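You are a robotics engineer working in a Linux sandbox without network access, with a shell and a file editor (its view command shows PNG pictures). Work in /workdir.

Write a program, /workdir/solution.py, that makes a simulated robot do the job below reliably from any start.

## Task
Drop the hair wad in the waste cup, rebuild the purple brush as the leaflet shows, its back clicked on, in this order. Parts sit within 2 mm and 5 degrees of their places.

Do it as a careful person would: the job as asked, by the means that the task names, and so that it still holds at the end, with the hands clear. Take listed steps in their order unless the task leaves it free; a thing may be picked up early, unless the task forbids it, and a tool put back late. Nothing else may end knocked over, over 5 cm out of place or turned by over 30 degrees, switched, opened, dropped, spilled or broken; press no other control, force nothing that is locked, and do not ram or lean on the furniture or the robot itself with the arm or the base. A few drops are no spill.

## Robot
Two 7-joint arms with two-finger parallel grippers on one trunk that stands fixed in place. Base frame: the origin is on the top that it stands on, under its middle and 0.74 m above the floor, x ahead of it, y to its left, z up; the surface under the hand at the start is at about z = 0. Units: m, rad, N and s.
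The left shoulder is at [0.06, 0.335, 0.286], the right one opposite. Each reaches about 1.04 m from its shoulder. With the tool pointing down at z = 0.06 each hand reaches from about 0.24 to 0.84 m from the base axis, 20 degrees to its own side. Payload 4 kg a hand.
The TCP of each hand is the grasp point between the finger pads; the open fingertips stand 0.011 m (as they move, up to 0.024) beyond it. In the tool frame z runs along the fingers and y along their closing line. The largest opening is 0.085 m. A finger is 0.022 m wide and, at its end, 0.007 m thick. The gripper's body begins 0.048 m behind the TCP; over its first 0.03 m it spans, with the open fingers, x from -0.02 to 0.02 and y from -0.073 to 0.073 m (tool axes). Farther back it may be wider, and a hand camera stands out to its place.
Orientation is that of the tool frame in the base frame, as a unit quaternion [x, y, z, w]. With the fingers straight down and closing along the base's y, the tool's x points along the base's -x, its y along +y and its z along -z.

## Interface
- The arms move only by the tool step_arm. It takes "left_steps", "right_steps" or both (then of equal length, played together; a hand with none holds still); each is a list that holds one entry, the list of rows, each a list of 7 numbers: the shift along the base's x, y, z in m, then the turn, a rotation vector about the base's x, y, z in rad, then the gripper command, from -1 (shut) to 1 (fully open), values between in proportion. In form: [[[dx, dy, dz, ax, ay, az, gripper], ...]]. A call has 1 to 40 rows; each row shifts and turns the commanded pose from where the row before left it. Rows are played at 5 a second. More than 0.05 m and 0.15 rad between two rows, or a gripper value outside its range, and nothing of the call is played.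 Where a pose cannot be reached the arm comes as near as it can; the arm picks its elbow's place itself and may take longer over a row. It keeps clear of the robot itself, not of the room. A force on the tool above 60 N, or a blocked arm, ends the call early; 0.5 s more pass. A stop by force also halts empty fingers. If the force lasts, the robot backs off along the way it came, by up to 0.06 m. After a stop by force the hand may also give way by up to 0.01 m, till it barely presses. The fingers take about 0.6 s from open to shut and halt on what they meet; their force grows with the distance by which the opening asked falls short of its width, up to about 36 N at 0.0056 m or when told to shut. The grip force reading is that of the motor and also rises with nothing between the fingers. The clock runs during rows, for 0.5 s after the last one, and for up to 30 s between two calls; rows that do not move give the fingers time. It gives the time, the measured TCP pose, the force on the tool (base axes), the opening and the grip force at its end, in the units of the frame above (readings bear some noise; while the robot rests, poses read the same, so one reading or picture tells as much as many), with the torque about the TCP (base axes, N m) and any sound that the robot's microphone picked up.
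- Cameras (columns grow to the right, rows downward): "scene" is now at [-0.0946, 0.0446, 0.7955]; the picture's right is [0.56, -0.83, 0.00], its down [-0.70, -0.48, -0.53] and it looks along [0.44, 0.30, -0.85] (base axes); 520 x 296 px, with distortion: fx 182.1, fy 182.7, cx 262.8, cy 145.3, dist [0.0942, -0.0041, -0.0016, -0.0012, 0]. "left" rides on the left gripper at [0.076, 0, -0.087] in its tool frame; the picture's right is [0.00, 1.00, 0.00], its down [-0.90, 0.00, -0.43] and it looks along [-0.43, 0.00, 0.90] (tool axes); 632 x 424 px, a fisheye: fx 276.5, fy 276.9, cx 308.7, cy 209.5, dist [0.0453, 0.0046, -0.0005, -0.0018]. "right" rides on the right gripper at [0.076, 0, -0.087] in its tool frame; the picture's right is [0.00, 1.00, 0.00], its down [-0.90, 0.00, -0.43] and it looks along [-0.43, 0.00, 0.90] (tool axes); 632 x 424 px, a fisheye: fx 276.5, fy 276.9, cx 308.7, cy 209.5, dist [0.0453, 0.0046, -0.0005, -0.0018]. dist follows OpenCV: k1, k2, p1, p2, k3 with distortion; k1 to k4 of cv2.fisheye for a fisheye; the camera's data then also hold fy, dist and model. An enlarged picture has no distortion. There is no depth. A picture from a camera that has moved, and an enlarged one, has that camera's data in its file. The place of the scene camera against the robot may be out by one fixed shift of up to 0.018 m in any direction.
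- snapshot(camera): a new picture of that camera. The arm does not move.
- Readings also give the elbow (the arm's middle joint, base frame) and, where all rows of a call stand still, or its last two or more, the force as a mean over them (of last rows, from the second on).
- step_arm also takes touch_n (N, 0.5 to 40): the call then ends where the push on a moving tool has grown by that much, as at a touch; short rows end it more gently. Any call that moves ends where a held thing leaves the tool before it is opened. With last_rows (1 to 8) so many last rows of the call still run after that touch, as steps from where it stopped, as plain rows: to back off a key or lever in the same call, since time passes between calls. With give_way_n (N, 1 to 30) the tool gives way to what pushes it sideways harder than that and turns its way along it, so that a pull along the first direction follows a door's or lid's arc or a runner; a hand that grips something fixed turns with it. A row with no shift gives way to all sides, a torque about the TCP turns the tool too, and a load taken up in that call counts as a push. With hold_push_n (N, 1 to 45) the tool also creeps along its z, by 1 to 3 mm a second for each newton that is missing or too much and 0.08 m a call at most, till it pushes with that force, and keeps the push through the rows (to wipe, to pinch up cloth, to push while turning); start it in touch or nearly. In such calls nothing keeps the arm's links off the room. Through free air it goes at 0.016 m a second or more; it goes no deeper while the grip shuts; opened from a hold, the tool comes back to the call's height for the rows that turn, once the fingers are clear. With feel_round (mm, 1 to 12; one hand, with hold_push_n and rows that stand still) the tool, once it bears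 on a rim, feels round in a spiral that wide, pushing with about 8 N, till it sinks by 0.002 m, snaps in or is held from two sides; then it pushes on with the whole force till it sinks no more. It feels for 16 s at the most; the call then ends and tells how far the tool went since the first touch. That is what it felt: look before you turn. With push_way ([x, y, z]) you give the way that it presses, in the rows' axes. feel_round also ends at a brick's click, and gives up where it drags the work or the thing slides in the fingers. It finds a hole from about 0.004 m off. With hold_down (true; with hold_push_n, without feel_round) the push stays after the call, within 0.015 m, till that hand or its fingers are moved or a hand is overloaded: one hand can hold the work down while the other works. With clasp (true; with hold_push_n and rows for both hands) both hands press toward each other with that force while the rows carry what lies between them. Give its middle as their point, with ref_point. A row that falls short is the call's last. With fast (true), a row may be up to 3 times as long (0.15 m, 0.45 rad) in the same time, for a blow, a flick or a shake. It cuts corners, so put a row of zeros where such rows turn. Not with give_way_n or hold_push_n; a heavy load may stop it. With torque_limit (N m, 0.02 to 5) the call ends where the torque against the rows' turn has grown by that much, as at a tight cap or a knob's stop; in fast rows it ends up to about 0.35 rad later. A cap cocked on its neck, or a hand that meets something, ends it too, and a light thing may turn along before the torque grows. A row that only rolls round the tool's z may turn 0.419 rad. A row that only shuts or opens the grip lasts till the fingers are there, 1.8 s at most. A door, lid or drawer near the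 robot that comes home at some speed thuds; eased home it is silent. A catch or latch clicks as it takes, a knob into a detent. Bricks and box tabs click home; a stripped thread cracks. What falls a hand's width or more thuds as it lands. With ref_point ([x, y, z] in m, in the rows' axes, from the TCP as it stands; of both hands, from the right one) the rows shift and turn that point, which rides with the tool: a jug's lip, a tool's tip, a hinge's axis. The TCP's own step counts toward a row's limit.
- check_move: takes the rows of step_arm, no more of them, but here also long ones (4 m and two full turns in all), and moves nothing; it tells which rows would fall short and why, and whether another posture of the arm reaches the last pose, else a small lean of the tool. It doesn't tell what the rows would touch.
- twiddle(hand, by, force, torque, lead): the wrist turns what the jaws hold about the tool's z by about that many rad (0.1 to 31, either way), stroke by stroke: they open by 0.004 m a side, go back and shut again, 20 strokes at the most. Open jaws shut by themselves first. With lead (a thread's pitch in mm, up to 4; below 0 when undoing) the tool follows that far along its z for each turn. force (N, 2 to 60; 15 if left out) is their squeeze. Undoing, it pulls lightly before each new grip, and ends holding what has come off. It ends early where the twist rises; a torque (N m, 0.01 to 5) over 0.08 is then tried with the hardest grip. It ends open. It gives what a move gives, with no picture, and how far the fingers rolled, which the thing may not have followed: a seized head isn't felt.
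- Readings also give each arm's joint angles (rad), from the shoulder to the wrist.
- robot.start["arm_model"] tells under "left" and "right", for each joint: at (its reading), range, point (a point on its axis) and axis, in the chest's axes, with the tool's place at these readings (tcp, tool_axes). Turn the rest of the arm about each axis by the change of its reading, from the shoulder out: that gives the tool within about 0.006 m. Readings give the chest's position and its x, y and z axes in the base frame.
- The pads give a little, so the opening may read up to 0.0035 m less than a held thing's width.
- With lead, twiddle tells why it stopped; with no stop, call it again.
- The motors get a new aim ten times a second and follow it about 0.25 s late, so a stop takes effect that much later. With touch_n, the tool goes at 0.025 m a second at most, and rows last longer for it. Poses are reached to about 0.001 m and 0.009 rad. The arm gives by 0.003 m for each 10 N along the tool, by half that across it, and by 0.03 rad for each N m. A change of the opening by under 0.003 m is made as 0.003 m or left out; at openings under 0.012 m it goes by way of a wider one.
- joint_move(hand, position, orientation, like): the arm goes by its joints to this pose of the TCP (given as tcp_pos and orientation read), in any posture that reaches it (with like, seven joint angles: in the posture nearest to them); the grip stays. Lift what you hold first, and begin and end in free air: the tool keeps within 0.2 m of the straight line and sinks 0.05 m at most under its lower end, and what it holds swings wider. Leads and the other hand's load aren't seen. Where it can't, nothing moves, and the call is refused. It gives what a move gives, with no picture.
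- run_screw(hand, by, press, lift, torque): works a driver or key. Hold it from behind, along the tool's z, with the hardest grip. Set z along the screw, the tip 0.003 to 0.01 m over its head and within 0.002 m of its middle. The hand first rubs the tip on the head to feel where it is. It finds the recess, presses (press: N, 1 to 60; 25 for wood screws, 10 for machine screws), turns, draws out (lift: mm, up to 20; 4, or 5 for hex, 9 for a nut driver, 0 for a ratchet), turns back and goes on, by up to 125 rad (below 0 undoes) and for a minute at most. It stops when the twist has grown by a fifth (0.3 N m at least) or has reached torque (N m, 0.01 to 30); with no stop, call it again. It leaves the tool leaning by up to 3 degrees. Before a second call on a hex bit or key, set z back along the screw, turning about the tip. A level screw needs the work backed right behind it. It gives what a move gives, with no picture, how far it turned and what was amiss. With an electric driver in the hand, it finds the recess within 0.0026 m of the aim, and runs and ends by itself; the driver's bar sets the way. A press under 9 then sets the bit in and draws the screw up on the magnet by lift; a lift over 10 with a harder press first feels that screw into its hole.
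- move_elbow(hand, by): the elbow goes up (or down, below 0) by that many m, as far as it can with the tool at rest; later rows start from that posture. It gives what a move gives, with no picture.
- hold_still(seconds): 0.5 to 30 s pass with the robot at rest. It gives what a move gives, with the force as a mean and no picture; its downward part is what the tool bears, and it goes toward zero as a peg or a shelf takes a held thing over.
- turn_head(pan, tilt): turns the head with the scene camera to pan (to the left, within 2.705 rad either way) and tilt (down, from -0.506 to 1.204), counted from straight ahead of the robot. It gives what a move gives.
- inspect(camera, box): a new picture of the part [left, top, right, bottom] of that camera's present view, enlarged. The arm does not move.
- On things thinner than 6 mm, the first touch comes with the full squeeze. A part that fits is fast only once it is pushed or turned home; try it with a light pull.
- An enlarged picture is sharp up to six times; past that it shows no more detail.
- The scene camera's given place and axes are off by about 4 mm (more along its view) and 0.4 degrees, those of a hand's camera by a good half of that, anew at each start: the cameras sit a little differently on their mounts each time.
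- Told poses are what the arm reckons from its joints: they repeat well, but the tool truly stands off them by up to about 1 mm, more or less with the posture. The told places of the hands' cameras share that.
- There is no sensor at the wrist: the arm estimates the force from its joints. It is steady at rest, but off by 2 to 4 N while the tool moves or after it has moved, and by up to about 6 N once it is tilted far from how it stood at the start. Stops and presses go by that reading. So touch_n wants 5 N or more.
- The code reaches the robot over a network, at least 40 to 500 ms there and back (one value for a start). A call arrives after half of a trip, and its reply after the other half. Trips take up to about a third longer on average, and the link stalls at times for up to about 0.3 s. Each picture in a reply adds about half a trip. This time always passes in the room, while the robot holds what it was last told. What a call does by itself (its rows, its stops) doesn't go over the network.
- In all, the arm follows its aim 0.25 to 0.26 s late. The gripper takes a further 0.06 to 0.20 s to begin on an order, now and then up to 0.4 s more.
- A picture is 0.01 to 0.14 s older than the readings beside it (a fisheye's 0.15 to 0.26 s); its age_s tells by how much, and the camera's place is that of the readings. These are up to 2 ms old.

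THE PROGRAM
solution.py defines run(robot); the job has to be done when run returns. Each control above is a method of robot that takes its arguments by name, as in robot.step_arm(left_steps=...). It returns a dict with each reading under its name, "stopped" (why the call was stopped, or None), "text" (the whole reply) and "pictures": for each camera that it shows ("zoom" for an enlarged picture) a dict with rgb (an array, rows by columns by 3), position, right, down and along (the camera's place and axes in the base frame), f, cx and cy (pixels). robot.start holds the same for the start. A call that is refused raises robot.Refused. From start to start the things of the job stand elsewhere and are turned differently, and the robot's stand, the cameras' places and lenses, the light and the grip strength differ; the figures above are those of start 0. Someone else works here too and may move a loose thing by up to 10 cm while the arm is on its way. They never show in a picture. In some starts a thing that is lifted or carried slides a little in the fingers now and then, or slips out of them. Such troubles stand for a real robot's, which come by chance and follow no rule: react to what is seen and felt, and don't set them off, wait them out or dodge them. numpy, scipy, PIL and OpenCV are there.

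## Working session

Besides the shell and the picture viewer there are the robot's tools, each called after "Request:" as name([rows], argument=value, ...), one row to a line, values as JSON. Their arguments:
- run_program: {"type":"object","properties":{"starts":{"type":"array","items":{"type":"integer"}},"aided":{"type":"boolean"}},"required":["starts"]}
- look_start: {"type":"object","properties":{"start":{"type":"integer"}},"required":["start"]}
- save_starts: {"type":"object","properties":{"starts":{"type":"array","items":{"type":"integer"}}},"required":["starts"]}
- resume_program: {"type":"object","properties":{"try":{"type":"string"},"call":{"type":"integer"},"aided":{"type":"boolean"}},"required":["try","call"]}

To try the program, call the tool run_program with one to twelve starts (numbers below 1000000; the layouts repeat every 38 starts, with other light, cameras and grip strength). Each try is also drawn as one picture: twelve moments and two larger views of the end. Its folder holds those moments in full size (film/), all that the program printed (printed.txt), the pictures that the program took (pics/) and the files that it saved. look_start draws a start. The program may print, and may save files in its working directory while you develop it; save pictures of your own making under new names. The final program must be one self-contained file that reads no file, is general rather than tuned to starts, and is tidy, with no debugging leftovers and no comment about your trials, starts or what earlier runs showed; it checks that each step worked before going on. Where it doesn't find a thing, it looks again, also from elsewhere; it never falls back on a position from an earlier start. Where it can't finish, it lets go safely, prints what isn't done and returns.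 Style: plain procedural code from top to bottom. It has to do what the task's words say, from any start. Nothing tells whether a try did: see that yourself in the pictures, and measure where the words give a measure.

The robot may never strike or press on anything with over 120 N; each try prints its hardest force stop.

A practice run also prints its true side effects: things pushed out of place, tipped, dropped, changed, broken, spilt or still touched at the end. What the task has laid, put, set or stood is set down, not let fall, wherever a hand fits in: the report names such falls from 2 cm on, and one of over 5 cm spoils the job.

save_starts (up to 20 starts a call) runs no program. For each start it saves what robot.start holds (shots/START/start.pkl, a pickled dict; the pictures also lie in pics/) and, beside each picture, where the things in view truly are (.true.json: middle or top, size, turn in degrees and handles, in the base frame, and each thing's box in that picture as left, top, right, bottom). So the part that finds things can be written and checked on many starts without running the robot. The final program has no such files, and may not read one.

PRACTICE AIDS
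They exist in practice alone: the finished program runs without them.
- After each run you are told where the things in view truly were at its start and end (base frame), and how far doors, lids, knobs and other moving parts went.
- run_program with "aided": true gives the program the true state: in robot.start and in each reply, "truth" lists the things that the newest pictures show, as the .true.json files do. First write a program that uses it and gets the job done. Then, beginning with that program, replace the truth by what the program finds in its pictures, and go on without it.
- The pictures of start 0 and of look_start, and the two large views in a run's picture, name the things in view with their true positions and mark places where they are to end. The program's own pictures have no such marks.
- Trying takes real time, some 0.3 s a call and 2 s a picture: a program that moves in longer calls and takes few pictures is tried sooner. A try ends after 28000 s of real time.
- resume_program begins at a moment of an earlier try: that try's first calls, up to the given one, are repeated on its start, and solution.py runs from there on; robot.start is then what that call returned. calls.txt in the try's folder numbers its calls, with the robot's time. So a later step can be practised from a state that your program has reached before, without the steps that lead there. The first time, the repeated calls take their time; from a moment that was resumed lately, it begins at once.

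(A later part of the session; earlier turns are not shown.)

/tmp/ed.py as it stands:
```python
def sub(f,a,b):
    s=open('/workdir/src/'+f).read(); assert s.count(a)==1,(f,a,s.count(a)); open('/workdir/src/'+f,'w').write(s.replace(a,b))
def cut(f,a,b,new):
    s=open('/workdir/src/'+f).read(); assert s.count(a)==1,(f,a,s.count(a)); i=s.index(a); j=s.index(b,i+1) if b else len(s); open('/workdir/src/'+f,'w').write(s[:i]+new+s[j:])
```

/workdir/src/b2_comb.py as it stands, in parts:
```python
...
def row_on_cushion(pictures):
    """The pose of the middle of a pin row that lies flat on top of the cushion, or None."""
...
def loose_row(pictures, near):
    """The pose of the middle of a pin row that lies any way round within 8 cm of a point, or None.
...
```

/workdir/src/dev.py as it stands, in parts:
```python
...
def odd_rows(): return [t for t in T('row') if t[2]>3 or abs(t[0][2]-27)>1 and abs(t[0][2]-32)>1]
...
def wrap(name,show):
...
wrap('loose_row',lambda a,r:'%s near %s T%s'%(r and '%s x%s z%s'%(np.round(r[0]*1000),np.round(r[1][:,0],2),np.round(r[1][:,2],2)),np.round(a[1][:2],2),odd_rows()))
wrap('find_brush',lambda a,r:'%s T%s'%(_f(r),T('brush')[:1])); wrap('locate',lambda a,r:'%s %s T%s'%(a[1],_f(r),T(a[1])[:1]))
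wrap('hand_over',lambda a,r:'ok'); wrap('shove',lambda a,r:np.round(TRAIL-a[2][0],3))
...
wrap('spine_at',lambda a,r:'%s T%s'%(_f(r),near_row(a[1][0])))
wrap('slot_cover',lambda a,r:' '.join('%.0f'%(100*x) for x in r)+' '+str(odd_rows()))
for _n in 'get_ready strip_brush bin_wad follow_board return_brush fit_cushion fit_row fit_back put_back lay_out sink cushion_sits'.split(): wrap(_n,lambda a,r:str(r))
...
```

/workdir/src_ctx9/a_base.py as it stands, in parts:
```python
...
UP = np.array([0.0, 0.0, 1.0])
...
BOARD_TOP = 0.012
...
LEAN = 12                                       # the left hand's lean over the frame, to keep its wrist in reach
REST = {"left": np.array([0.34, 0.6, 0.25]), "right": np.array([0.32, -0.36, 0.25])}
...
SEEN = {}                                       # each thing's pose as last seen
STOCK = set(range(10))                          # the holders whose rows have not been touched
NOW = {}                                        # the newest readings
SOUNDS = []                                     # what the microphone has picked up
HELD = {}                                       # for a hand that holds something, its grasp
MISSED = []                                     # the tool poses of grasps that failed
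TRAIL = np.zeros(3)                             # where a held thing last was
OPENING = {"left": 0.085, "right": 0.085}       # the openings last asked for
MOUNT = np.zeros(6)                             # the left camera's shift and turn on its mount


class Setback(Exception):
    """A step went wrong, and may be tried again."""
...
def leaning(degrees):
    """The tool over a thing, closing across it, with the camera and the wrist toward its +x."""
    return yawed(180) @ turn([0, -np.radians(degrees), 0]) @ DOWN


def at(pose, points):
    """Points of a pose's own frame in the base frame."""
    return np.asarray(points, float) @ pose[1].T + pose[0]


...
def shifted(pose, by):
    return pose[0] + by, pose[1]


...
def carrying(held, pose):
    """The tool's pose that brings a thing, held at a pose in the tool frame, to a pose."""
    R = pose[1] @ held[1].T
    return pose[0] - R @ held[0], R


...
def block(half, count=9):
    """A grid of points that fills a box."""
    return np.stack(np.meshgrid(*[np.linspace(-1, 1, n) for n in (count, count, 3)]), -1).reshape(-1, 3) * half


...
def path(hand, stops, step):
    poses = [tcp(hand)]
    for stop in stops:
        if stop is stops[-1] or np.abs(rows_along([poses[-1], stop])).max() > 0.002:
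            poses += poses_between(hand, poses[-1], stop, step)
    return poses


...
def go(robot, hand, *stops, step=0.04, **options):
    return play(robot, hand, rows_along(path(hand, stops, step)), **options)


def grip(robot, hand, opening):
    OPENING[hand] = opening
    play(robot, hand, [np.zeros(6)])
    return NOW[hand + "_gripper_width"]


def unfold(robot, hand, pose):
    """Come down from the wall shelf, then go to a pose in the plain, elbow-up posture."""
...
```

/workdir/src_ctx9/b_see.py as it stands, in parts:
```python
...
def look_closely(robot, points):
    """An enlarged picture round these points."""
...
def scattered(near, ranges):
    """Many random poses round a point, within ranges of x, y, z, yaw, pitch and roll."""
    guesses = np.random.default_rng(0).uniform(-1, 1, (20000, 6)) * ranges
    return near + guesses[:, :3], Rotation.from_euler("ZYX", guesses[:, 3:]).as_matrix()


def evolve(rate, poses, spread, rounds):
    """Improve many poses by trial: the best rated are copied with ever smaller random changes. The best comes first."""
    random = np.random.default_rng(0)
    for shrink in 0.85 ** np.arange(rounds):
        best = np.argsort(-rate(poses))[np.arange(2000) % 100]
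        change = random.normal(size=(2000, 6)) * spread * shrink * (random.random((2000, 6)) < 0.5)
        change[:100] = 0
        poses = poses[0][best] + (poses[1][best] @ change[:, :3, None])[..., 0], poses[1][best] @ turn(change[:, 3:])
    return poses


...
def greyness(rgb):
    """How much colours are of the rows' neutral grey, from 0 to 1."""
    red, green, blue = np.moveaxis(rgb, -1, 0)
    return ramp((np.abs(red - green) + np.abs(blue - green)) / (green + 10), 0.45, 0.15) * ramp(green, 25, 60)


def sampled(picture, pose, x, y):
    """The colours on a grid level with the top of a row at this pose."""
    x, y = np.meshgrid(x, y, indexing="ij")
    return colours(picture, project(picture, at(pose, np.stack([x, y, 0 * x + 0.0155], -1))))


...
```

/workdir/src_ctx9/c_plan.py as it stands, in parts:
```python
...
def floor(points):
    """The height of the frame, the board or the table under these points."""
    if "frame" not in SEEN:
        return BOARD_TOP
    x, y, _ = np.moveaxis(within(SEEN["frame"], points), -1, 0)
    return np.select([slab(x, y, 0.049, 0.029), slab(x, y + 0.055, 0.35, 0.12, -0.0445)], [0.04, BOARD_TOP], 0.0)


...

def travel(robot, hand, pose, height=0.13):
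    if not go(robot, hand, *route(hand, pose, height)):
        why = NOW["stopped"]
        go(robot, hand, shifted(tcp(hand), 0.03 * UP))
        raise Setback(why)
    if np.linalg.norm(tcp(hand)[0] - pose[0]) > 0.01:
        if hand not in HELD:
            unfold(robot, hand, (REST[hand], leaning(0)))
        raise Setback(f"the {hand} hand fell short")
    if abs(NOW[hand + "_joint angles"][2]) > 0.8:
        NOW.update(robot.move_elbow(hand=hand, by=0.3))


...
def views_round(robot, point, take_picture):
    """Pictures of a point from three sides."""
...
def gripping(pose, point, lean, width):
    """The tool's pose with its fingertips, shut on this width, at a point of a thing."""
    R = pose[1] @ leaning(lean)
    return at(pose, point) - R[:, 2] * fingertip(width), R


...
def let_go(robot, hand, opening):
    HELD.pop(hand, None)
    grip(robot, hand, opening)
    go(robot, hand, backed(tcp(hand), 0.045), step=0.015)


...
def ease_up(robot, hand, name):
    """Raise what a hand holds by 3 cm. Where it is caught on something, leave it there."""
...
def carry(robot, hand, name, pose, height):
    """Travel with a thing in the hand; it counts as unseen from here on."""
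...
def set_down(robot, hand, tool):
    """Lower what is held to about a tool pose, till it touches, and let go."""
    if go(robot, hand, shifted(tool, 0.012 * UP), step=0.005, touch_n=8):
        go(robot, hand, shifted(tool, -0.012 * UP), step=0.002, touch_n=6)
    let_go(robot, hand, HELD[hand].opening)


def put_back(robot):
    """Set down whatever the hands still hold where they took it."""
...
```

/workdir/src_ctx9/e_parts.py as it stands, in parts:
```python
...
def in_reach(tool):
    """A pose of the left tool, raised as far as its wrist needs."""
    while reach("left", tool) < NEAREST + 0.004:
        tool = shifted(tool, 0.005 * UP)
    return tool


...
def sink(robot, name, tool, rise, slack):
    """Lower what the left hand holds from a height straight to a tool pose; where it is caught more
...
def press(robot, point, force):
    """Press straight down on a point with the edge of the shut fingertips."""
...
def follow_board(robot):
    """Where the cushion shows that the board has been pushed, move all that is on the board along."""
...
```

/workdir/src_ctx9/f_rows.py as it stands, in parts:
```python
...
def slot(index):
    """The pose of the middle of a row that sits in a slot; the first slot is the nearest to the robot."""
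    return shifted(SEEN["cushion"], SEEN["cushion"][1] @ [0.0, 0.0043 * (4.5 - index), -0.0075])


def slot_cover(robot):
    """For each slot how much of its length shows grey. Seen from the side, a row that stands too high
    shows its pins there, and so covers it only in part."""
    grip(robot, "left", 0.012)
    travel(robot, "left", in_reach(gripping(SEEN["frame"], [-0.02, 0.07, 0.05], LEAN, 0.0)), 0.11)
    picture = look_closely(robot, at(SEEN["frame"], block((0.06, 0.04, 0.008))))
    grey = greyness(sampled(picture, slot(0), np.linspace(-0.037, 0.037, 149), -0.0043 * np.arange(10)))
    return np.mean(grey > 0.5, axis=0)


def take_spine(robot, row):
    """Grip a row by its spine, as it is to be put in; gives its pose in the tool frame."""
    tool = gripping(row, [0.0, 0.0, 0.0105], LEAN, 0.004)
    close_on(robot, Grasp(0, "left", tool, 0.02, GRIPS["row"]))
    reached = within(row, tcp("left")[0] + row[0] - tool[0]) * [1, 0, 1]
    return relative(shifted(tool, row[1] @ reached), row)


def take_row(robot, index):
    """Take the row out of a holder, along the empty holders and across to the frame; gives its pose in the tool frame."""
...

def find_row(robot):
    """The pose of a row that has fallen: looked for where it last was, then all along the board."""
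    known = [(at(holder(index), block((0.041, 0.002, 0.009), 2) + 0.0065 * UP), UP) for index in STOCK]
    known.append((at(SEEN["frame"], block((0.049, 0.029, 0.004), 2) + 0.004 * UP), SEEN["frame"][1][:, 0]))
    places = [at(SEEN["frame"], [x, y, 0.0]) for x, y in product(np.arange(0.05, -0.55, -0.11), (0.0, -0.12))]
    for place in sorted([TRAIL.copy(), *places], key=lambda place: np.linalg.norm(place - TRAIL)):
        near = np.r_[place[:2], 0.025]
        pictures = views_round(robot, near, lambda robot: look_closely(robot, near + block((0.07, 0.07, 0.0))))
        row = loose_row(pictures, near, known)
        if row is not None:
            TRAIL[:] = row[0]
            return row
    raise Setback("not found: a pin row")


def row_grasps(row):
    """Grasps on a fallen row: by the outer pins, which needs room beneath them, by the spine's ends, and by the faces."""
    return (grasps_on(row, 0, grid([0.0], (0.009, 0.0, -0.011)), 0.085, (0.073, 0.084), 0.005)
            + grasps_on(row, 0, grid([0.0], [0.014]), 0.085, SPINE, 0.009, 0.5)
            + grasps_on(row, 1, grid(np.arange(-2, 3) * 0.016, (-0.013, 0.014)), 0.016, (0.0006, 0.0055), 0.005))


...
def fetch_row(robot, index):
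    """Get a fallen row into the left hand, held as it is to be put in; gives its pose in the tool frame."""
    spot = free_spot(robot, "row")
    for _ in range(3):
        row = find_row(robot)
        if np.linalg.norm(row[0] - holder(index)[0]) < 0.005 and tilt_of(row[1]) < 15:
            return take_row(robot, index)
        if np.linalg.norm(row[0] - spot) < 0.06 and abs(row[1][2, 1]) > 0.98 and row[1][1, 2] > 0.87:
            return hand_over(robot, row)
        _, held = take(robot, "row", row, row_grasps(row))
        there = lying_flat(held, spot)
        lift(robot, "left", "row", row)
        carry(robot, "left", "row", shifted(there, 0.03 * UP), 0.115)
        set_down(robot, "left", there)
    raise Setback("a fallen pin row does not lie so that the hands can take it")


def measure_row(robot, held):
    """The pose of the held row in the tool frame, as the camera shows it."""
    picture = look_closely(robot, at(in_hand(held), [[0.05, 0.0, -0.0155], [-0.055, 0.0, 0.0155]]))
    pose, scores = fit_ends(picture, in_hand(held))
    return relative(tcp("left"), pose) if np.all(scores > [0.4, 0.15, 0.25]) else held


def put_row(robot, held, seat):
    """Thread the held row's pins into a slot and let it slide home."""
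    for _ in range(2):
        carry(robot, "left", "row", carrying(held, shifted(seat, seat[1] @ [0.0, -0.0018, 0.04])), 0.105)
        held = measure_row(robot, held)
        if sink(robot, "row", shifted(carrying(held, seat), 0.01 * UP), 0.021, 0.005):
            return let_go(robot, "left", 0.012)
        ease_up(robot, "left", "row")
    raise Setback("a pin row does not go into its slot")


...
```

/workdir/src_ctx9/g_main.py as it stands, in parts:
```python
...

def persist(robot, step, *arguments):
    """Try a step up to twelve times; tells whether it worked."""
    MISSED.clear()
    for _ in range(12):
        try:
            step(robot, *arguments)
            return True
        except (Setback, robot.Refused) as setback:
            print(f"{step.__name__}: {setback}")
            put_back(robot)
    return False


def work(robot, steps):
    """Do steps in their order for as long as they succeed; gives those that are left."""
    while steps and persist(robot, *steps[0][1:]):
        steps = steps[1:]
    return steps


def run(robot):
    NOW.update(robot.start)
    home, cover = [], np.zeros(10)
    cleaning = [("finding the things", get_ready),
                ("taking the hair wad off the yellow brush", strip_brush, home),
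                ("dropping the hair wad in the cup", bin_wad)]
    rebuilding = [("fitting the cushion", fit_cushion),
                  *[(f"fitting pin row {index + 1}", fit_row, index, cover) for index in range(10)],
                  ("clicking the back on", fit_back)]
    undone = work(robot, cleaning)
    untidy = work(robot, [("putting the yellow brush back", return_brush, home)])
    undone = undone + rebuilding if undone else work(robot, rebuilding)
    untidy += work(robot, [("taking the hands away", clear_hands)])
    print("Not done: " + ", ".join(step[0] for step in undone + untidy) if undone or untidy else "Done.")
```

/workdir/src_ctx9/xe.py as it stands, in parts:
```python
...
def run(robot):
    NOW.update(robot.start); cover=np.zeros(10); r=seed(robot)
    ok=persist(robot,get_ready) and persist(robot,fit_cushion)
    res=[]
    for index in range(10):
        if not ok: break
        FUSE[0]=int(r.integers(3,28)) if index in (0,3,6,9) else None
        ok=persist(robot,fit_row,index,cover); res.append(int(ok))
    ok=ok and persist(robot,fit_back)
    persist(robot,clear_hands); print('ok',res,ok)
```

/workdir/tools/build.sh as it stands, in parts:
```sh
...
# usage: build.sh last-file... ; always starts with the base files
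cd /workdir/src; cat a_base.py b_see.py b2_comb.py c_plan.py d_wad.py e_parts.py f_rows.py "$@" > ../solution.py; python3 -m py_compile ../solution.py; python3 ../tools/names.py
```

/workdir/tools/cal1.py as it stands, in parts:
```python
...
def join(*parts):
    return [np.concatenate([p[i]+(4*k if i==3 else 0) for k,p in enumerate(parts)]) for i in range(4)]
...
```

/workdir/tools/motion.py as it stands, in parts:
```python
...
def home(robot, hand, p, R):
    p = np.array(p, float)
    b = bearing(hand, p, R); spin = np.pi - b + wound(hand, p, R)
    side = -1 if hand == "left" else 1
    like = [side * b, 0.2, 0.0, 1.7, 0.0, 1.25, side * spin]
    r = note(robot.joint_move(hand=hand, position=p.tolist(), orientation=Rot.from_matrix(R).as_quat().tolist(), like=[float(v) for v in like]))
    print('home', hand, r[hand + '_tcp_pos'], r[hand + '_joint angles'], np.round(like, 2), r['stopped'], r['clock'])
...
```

```bash
cd /workdir; python3 - <<'E'
import sys; sys.path.insert(0,'tools')
from ed import *
sub('a_base.py','''MOUNT = np.zeros(6)                             # the left camera's shift and turn on its mount
''','''MOUNT = np.zeros(6)                             # the left camera's shift and turn on its mount
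RANDOM = np.random.default_rng(0)
''')
sub('b_see.py','np.random.default_rng(0).uniform(-1, 1, (20000, 6))','RANDOM.uniform(-1, 1, (20000, 6))')
sub('b_see.py','    random = np.random.default_rng(0)\n','')
sub('b_see.py','random.normal(size=(2000, 6)) * spread * shrink * (random.random((2000, 6)) < 0.5)','RANDOM.normal(size=(2000, 6)) * spread * shrink * (RANDOM.random((2000, 6)) < 0.5)')
sub('c_plan.py','''def travel(robot, hand, pose, height=0.13):
''','''def travel(robot, hand, pose, height=0.13):
    """Take a hand to a pose, crossing at a height, and keep the arm's elbow up."""
    if hand not in HELD and abs(NOW[hand + "_joint angles"][2]) > 2:
        unfold(robot, hand, (REST[hand], leaning(0)))
''')
cut('f_rows.py','def find_row(','def row_grasps','''def find_row(robot):
    """The pose of a row that has fallen: looked for where it last was, then all along the board."""
    places = [at(SEEN["frame"], [x, y, 0.0]) for x, y in product(np.arange(0.05, -0.55, -0.11), (0.0, -0.12))]
    for place in sorted([TRAIL.copy(), *places], key=lambda place: np.linalg.norm(place - TRAIL)):
        near = np.r_[place[:2], 0.025]
        pictures = views_round(robot, near, lambda robot: look_closely(robot, near + block((0.07, 0.07, 0.0))))
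        row = loose_row(pictures, near) or np.linalg.norm(near - SEEN["frame"][0]) < 0.08 and row_on_cushion(pictures)
        if row:
            TRAIL[:] = row[0]
            return row
    raise Setback("not found: a pin row")


''')
cut('f_rows.py','def put_row(',None,'''def put_row(robot, held, empty):
    """Measure the held row against the red of empty slots, thread its pins into the first and let it slide home."""
    seat, clear = slot(np.argmax(empty)), np.r_[empty, True, True]
    backdrop = slot(np.argmax(clear[:-1] & clear[1:]) + 0.42)
    for _ in range(2):
        carry(robot, "left", "row", carrying(held, shifted(backdrop, 0.04 * UP)), 0.105)
        held = measure_row(robot, held)
        if np.linalg.norm(backdrop[0] - seat[0]) > 0.003:
            go(robot, "left", carrying(held, shifted(seat, 0.04 * UP)), step=0.01)
        if sink(robot, "row", shifted(carrying(held, seat), 0.01 * UP), 0.021, 0.005):
            return let_go(robot, "left", 0.012)
        ease_up(robot, "left", "row")
    raise Setback("a pin row does not go into its slot")


def fit_row(robot, index, cover):
    """Bring the row of a holder, from wherever it is by now, into the first empty slot."""
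    if index not in STOCK:
        follow_board(robot)
        cover[:] = slot_cover(robot)
    empty = cover < 0.8
    if np.sum(~empty) <= index:
        put_row(robot, take_row(robot, index) if index in STOCK else fetch_row(robot, index), empty)
        cover[:] = slot_cover(robot)
        if np.sum(cover >= 0.8) <= index:
            press(robot, at(slot(np.argmax(empty)), 0.0155 * UP), 12)
            raise Setback("a pin row did not slide home")


''')
cut('g_main.py','def persist(','def work(','''def persist(robot, step, *arguments):
    """Try a step up to twelve times, a vain search counting as four; tells whether it worked."""
    MISSED.clear()
    tries = 0
    while tries < 12:
        try:
            step(robot, *arguments)
            return True
        except (Setback, robot.Refused) as setback:
            print(f"{step.__name__}: {setback}")
            tries += 4 if "not found" in str(setback) else 1
            put_back(robot)
    return False


''')
sub('dev.py',"wrap('find_brush'","wrap('row_on_cushion',lambda a,r:r and np.round(r[0]*1000)); wrap('find_brush'")
E
tools/build.sh g_main.py dev.py; python3 tools/mock.py | tail -2; cat /tmp/t31a.txt /tmp/t31b.txt | awk '{print $1,$2,$4,$6,$7,$8}' | paste -sd';' | cut -c1-5000
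```

```text
get_ready: the views of the frame don't agree
Not done: finding the things, taking the hair wad off the yellow brush, dropping the hair wad in the cup, fitting the cushion, fitting pin row 1, fitting pin row 2, fitting pin row 3, fitting pin row 4, fitting pin row 5, fitting pin row 6, fitting pin row 7, fitting pin row 8, fitting pin row 9, fitting pin row 10, clicking the back on
040_start5 253 0.02 0.7 0.88 0.87;040_start5 283 0.01 0.5 0.91 0.88;040_start5 339 0.02 0.9 0.87 0.85;040_start5 503 0.01 0.9 0.89 0.86;040_start5 594 0.01 1.0 0.91 0.90;040_start5 619 0.01 1.2 0.91 0.89;040_start5 727 0.04 1.1 0.84 0.78;040_start5 862 0.01 None 0.41 0.01;040_start5 875 0.04 None 0.28 -0.02;040_start5 888 0.07 None 0.39 0.00;040_start5 901 0.13 None 0.37 -0.01;040_start5 914 0.14 None 0.33 0.01;040_start5 927 0.18 None 0.42 -0.00;040_start11 166 0.02 0.6 0.94 0.93;040_start11 198 0.04 0.7 0.73 0.54;040_start11 223 0.00 1.2 0.92 0.90;040_start11 327 0.07 0.9 0.91 0.89;040_start11 352 0.01 1.3 0.92 0.91;040_start11 461 0.02 None 0.36 0.01;040_start11 474 0.03 None 0.27 0.00;040_start11 487 0.08 None 0.40 -0.00;040_start11 500 0.13 None 0.47 0.00;040_start11 513 0.14 None 0.48 0.00;040_start11 526 0.19 None 0.38 0.00;040_start11 539 0.22 None 0.27 0.02
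```

```bash
cd /workdir; python3 - <<'E'
import sys; sys.path.insert(0,'tools')
from ed import *
sub('a_base.py','''NOW = {}  ''','''FILLED = np.zeros(10, bool)                     # the cushion's slots that show a row
NOW = {}  ''')
cut('f_rows.py','def slot_cover(','def take_spine','''def count_rows(robot):
    """Note which slots show grey along their length, and give their number. Seen from the side, a row that
    stands too high shows its pins there, and so covers its slot only in part."""
    grip(robot, "left", 0.012)
    travel(robot, "left", in_reach(gripping(SEEN["frame"], [-0.02, 0.07, 0.05], LEAN, 0.0)), 0.11)
    picture = look_closely(robot, at(SEEN["frame"], block((0.06, 0.04, 0.008))))
    grey = greyness(sampled(picture, slot(0), np.linspace(-0.037, 0.037, 149), -0.0043 * np.arange(10)))
    FILLED[:] = np.mean(grey > 0.5, axis=0) > 0.8
    return FILLED.sum()


''')
cut('f_rows.py','def find_row(','def row_grasps','''def close_views(robot, point):
    return views_round(robot, point, lambda robot: look_closely(robot, point + block((0.07, 0.07, 0.0))))


def find_row(robot):
    """The pose of a row that has fallen: looked for where it last was, then all along the board."""
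    places = [at(SEEN["frame"], [x, y, 0.0]) for x, y in product(np.arange(0.05, -0.55, -0.11), (0.0, -0.12))]
    for place in sorted([TRAIL.copy(), *places], key=lambda place: np.linalg.norm(place - TRAIL)):
        near = np.r_[place[:2], 0.025]
        pictures = close_views(robot, near)
        row = loose_row(pictures, near)
        if row is None and np.linalg.norm(near - SEEN["frame"][0]) < 0.08:
            row = row_on_cushion(pictures)
        if row is not None:
            TRAIL[:] = row[0]
            return row
    raise Setback("not found: a pin row")


''')
sub('f_rows.py','''        set_down(robot, "left", there)
    raise Setback("a fallen''','''        set_down(robot, "left", there)
        if floor(row[0]) > BOARD_TOP:
            count_rows(robot)
    raise Setback("a fallen''')
cut('f_rows.py','def put_row(',None,'''def put_row(robot, held):
    """Measure the held row against the red of empty slots, thread its pins into the first of them
    and let it slide home. Gives its seat."""
    empty = np.r_[~FILLED, True, True]
    seat, backdrop = slot(np.argmin(FILLED)), slot(np.argmax(empty[:-1] & empty[1:]) + 0.42)
    for _ in range(2):
        carry(robot, "left", "row", carrying(held, shifted(backdrop, 0.04 * UP)), 0.105)
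        held = measure_row(robot, held)
        if np.linalg.norm(backdrop[0] - seat[0]) > 0.003:
            go(robot, "left", carrying(held, shifted(seat, 0.04 * UP)), step=0.01)
        if sink(robot, "row", shifted(carrying(held, seat), 0.01 * UP), 0.021, 0.005):
            let_go(robot, "left", 0.012)
            return seat
        ease_up(robot, "left", "row")
    raise Setback("a pin row does not go into its slot")


def fit_row(robot, index):
    """Bring the row of a holder, from wherever it is by now, into the first empty slot."""
    if index not in STOCK:
        follow_board(robot)
        if count_rows(robot) > index and row_on_cushion(close_views(robot, SEEN["frame"][0])) is None:
            return
    seat = put_row(robot, take_row(robot, index) if index in STOCK else fetch_row(robot, index))
    if count_rows(robot) <= index:
        press(robot, at(seat, 0.0155 * UP), 12)
        raise Setback("a pin row did not slide home")


''')
sub('g_main.py','home, cover = [], np.zeros(10)','home = []')
sub('g_main.py','fit_row, index, cover)','fit_row, index)')
sub('xe.py','persist(robot,fit_row,index,cover)','persist(robot,fit_row,index)')
sub('dev.py',"wrap('slot_cover',lambda a,r:' '.join('%.0f'%(100*x) for x in r)+' '+str(odd_rows()))","wrap('count_rows',lambda a,r:''.join('%d'%x for x in FILLED)+' '+str(odd_rows()))")
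E
tools/build.sh g_main.py dev.py; python3 tools/mock.py | tail -2; grep -n "slot_cover\|cover" src/[a-g]*.py tools/rl.sh tools/wl.sh | cut -c1-150; cat /tmp/t31a.txt /tmp/t31b.txt | awk '$6!="None"{print $1,$2,$4,$6,$7,$8}' | tail -n +14 | paste -sd';' | cut -c1-5000
```

```text
get_ready: the views of the frame don't agree
Not done: finding the things, taking the hair wad off the yellow brush, dropping the hair wad in the cup, fitting the cushion, fitting pin row 1, fitting pin row 2, fitting pin row 3, fitting pin row 4, fitting pin row 5, fitting pin row 6, fitting pin row 7, fitting pin row 8, fitting pin row 9, fitting pin row 10, clicking the back on
src/f_rows.py:10:    stands too high shows its pins there, and so covers its slot only in part."""
tools/rl.sh:2:# rl.sh run start [lines] : row recovery log
tools/rl.sh:3:sed -n '/INJECT\|left the tool/,$p' /workdir/runs/$1_start$2/log.txt | grep -v "put_back\|fit \|slot_cover\|free_spot\|follow_board\|SET
```

```bash
cd /workdir; sleep 200; cat /tmp/t31a.txt /tmp/t31b.txt | awk '{print $1,$2,$4,$6,$7,$8}' | tail -n +12 | paste -sd';' | cut -c1-3000; pkill -f t31.py
```

```text
040_start5 914 0.14 None 0.33 0.01;040_start5 927 0.18 None 0.42 -0.00;040_start5 940 0.22 None 0.25 0.00;040_start5 953 0.29 None 0.31 -0.01;040_start5 966 0.32 None 0.52 0.01;040_start5 979 0.40 None 0.28 -0.00;040_start5 992 0.42 None 0.39 0.00;040_start5 1005 0.51 None 0.23 -0.00;040_start5 1018 0.53 None 0.20 -0.00;040_start13 157 0.04 0.9 0.84 0.79;040_start13 182 0.02 2.0 0.91 0.89;040_start13 297 0.10 0.8 0.62 0.60;040_start13 322 0.02 1.6 0.91 0.89;040_start13 433 0.06 0.9 0.85 0.83;040_start13 458 0.01 1.7 0.91 0.89;037_start1 155 0.09 1.5 0.86 0.82;037_start1 179 0.01 1.3 0.92 0.91;037_start1 243 0.05 1.0 0.87 0.83;037_start1 267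 0.02 0.7 0.87 0.84;037_start14 129 0.04 1.1 0.94 0.94;037_start14 160 0.05 1.2 0.94 0.95;037_start14 318 0.09 1.6 0.93 0.93;037_start14 412 0.09 1.2 0.92 0.93;037_start14 445 0.09 1.5 0.90 0.93;037_start20 126 0.02 1.5 0.90 0.89;037_start20 150 0.02 1.0 0.91 0.89;037_start20 216 0.05 0.9 0.78 0.86;037_start20 240 0.01 1.1 0.92 0.91;037_start3 155 0.01 1.2 0.99 0.99;037_start3 188 0.04 0.3 0.92 0.90;037_start3 212 0.01 1.6 0.91 0.89;037_start3 276 0.01 1.4 0.79 0.71;037_start3 300 0.03 1.1 0.91 0.88;037_start3 324 0.02 1.9 0.92 0.90;037_start3 369 0.10 0.9 0.88 0.86;037_start3 393 0.01 1.6 0.92 0.89;037_start6 186 0.01 1.0 0.98 0.98;037_start6 210 0.01 1.6 0.93 0.92;037_start6 277 0.05 0.7 0.95 0.93;037_start9 128 0.04 2.4 0.72 0.67;037_start9 165 0.01 1.1 0.80 0.81;037_start9 189 0.00 1.5 0.92 0.90;037_start9 255 0.04 1.4 0.72 0.68;037_start9 290 0.01 1.8 0.84 0.84;037_start9 315 0.01 1.0 0.91 0.88;037_start9 420 0.06 1.0 0.55 0.29;037_start9 444 0.00 1.3 0.93 0.91;037_start9 503 0.01 0.7 0.94 0.92;037_start9 528 0.01 0.9 0.97 0.96;040_start11 166 0.02 0.6 0.94 0.93;040_start11 198 0.04 0.7 0.73 0.54;040_start11 223 0.00 1.2 0.92 0.90;040_start11 327 0.07 0.9 0.91 0.89;040_start11 352 0.01 1.3 0.92 0.91;040_start11 461 0.02 None 0.36 0.01;040_start11 474 0.03 None 0.27 0.00;040_start11 487 0.08 None 0.40 -0.00;040_start11 500 0.13 None 0.47 0.00;040_start11 513 0.14 None 0.48 0.00;040_start11 526 0.19 None 0.38 0.00;040_start11 539 0.22 None 0.27 0.02;040_start11 552 0.30 None 0.31 -0.01;040_start11 565 0.32 None 0.26 -0.01;040_start11 579 0.41 None 0.29 0.01;040_start11 593 0.42 None 0.26 0.02;040_start11 606 0.52 None 0.24 0.01;040_start11 619 0.53 None 0.25 -0.00;040_start17 127 0.03 7.3 0.74 0.68;040_start17 158 0.01 0.7 0.93 0.92;040_start17 215 0.02 1.2 0.90 0.87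;040_start17 327 0.00 None 0.42 -0.01;040_start17 340 0.05 0.9 0.93 0.93;040_start17 478 0.01 None 0.51 -0.01;040_start17 491 0.05 None 0.44 0.04;040_start17 504 0.06 None 0.44 0.01;040_start17 517 0.13 None 0.48 0.01;040_start17 530 0.13 None 0.39 0.00;040_start17 543 0.17 None 0.33 0.01;040_start17 556 0.21 None 0.28 -0.01;040_start17 570 0.28 None 0.25 -0.01;040_start17 583 0.30 None 0.47 -0.01;040_start17 596 0.39 None 0.34 0.03;040_start17 610 0.41 None 0.55 0.15;040_start17 641 0.33 None 0.42 -0.00;040_start17 699 0.35 None 0.25 -0.01;040_s
```

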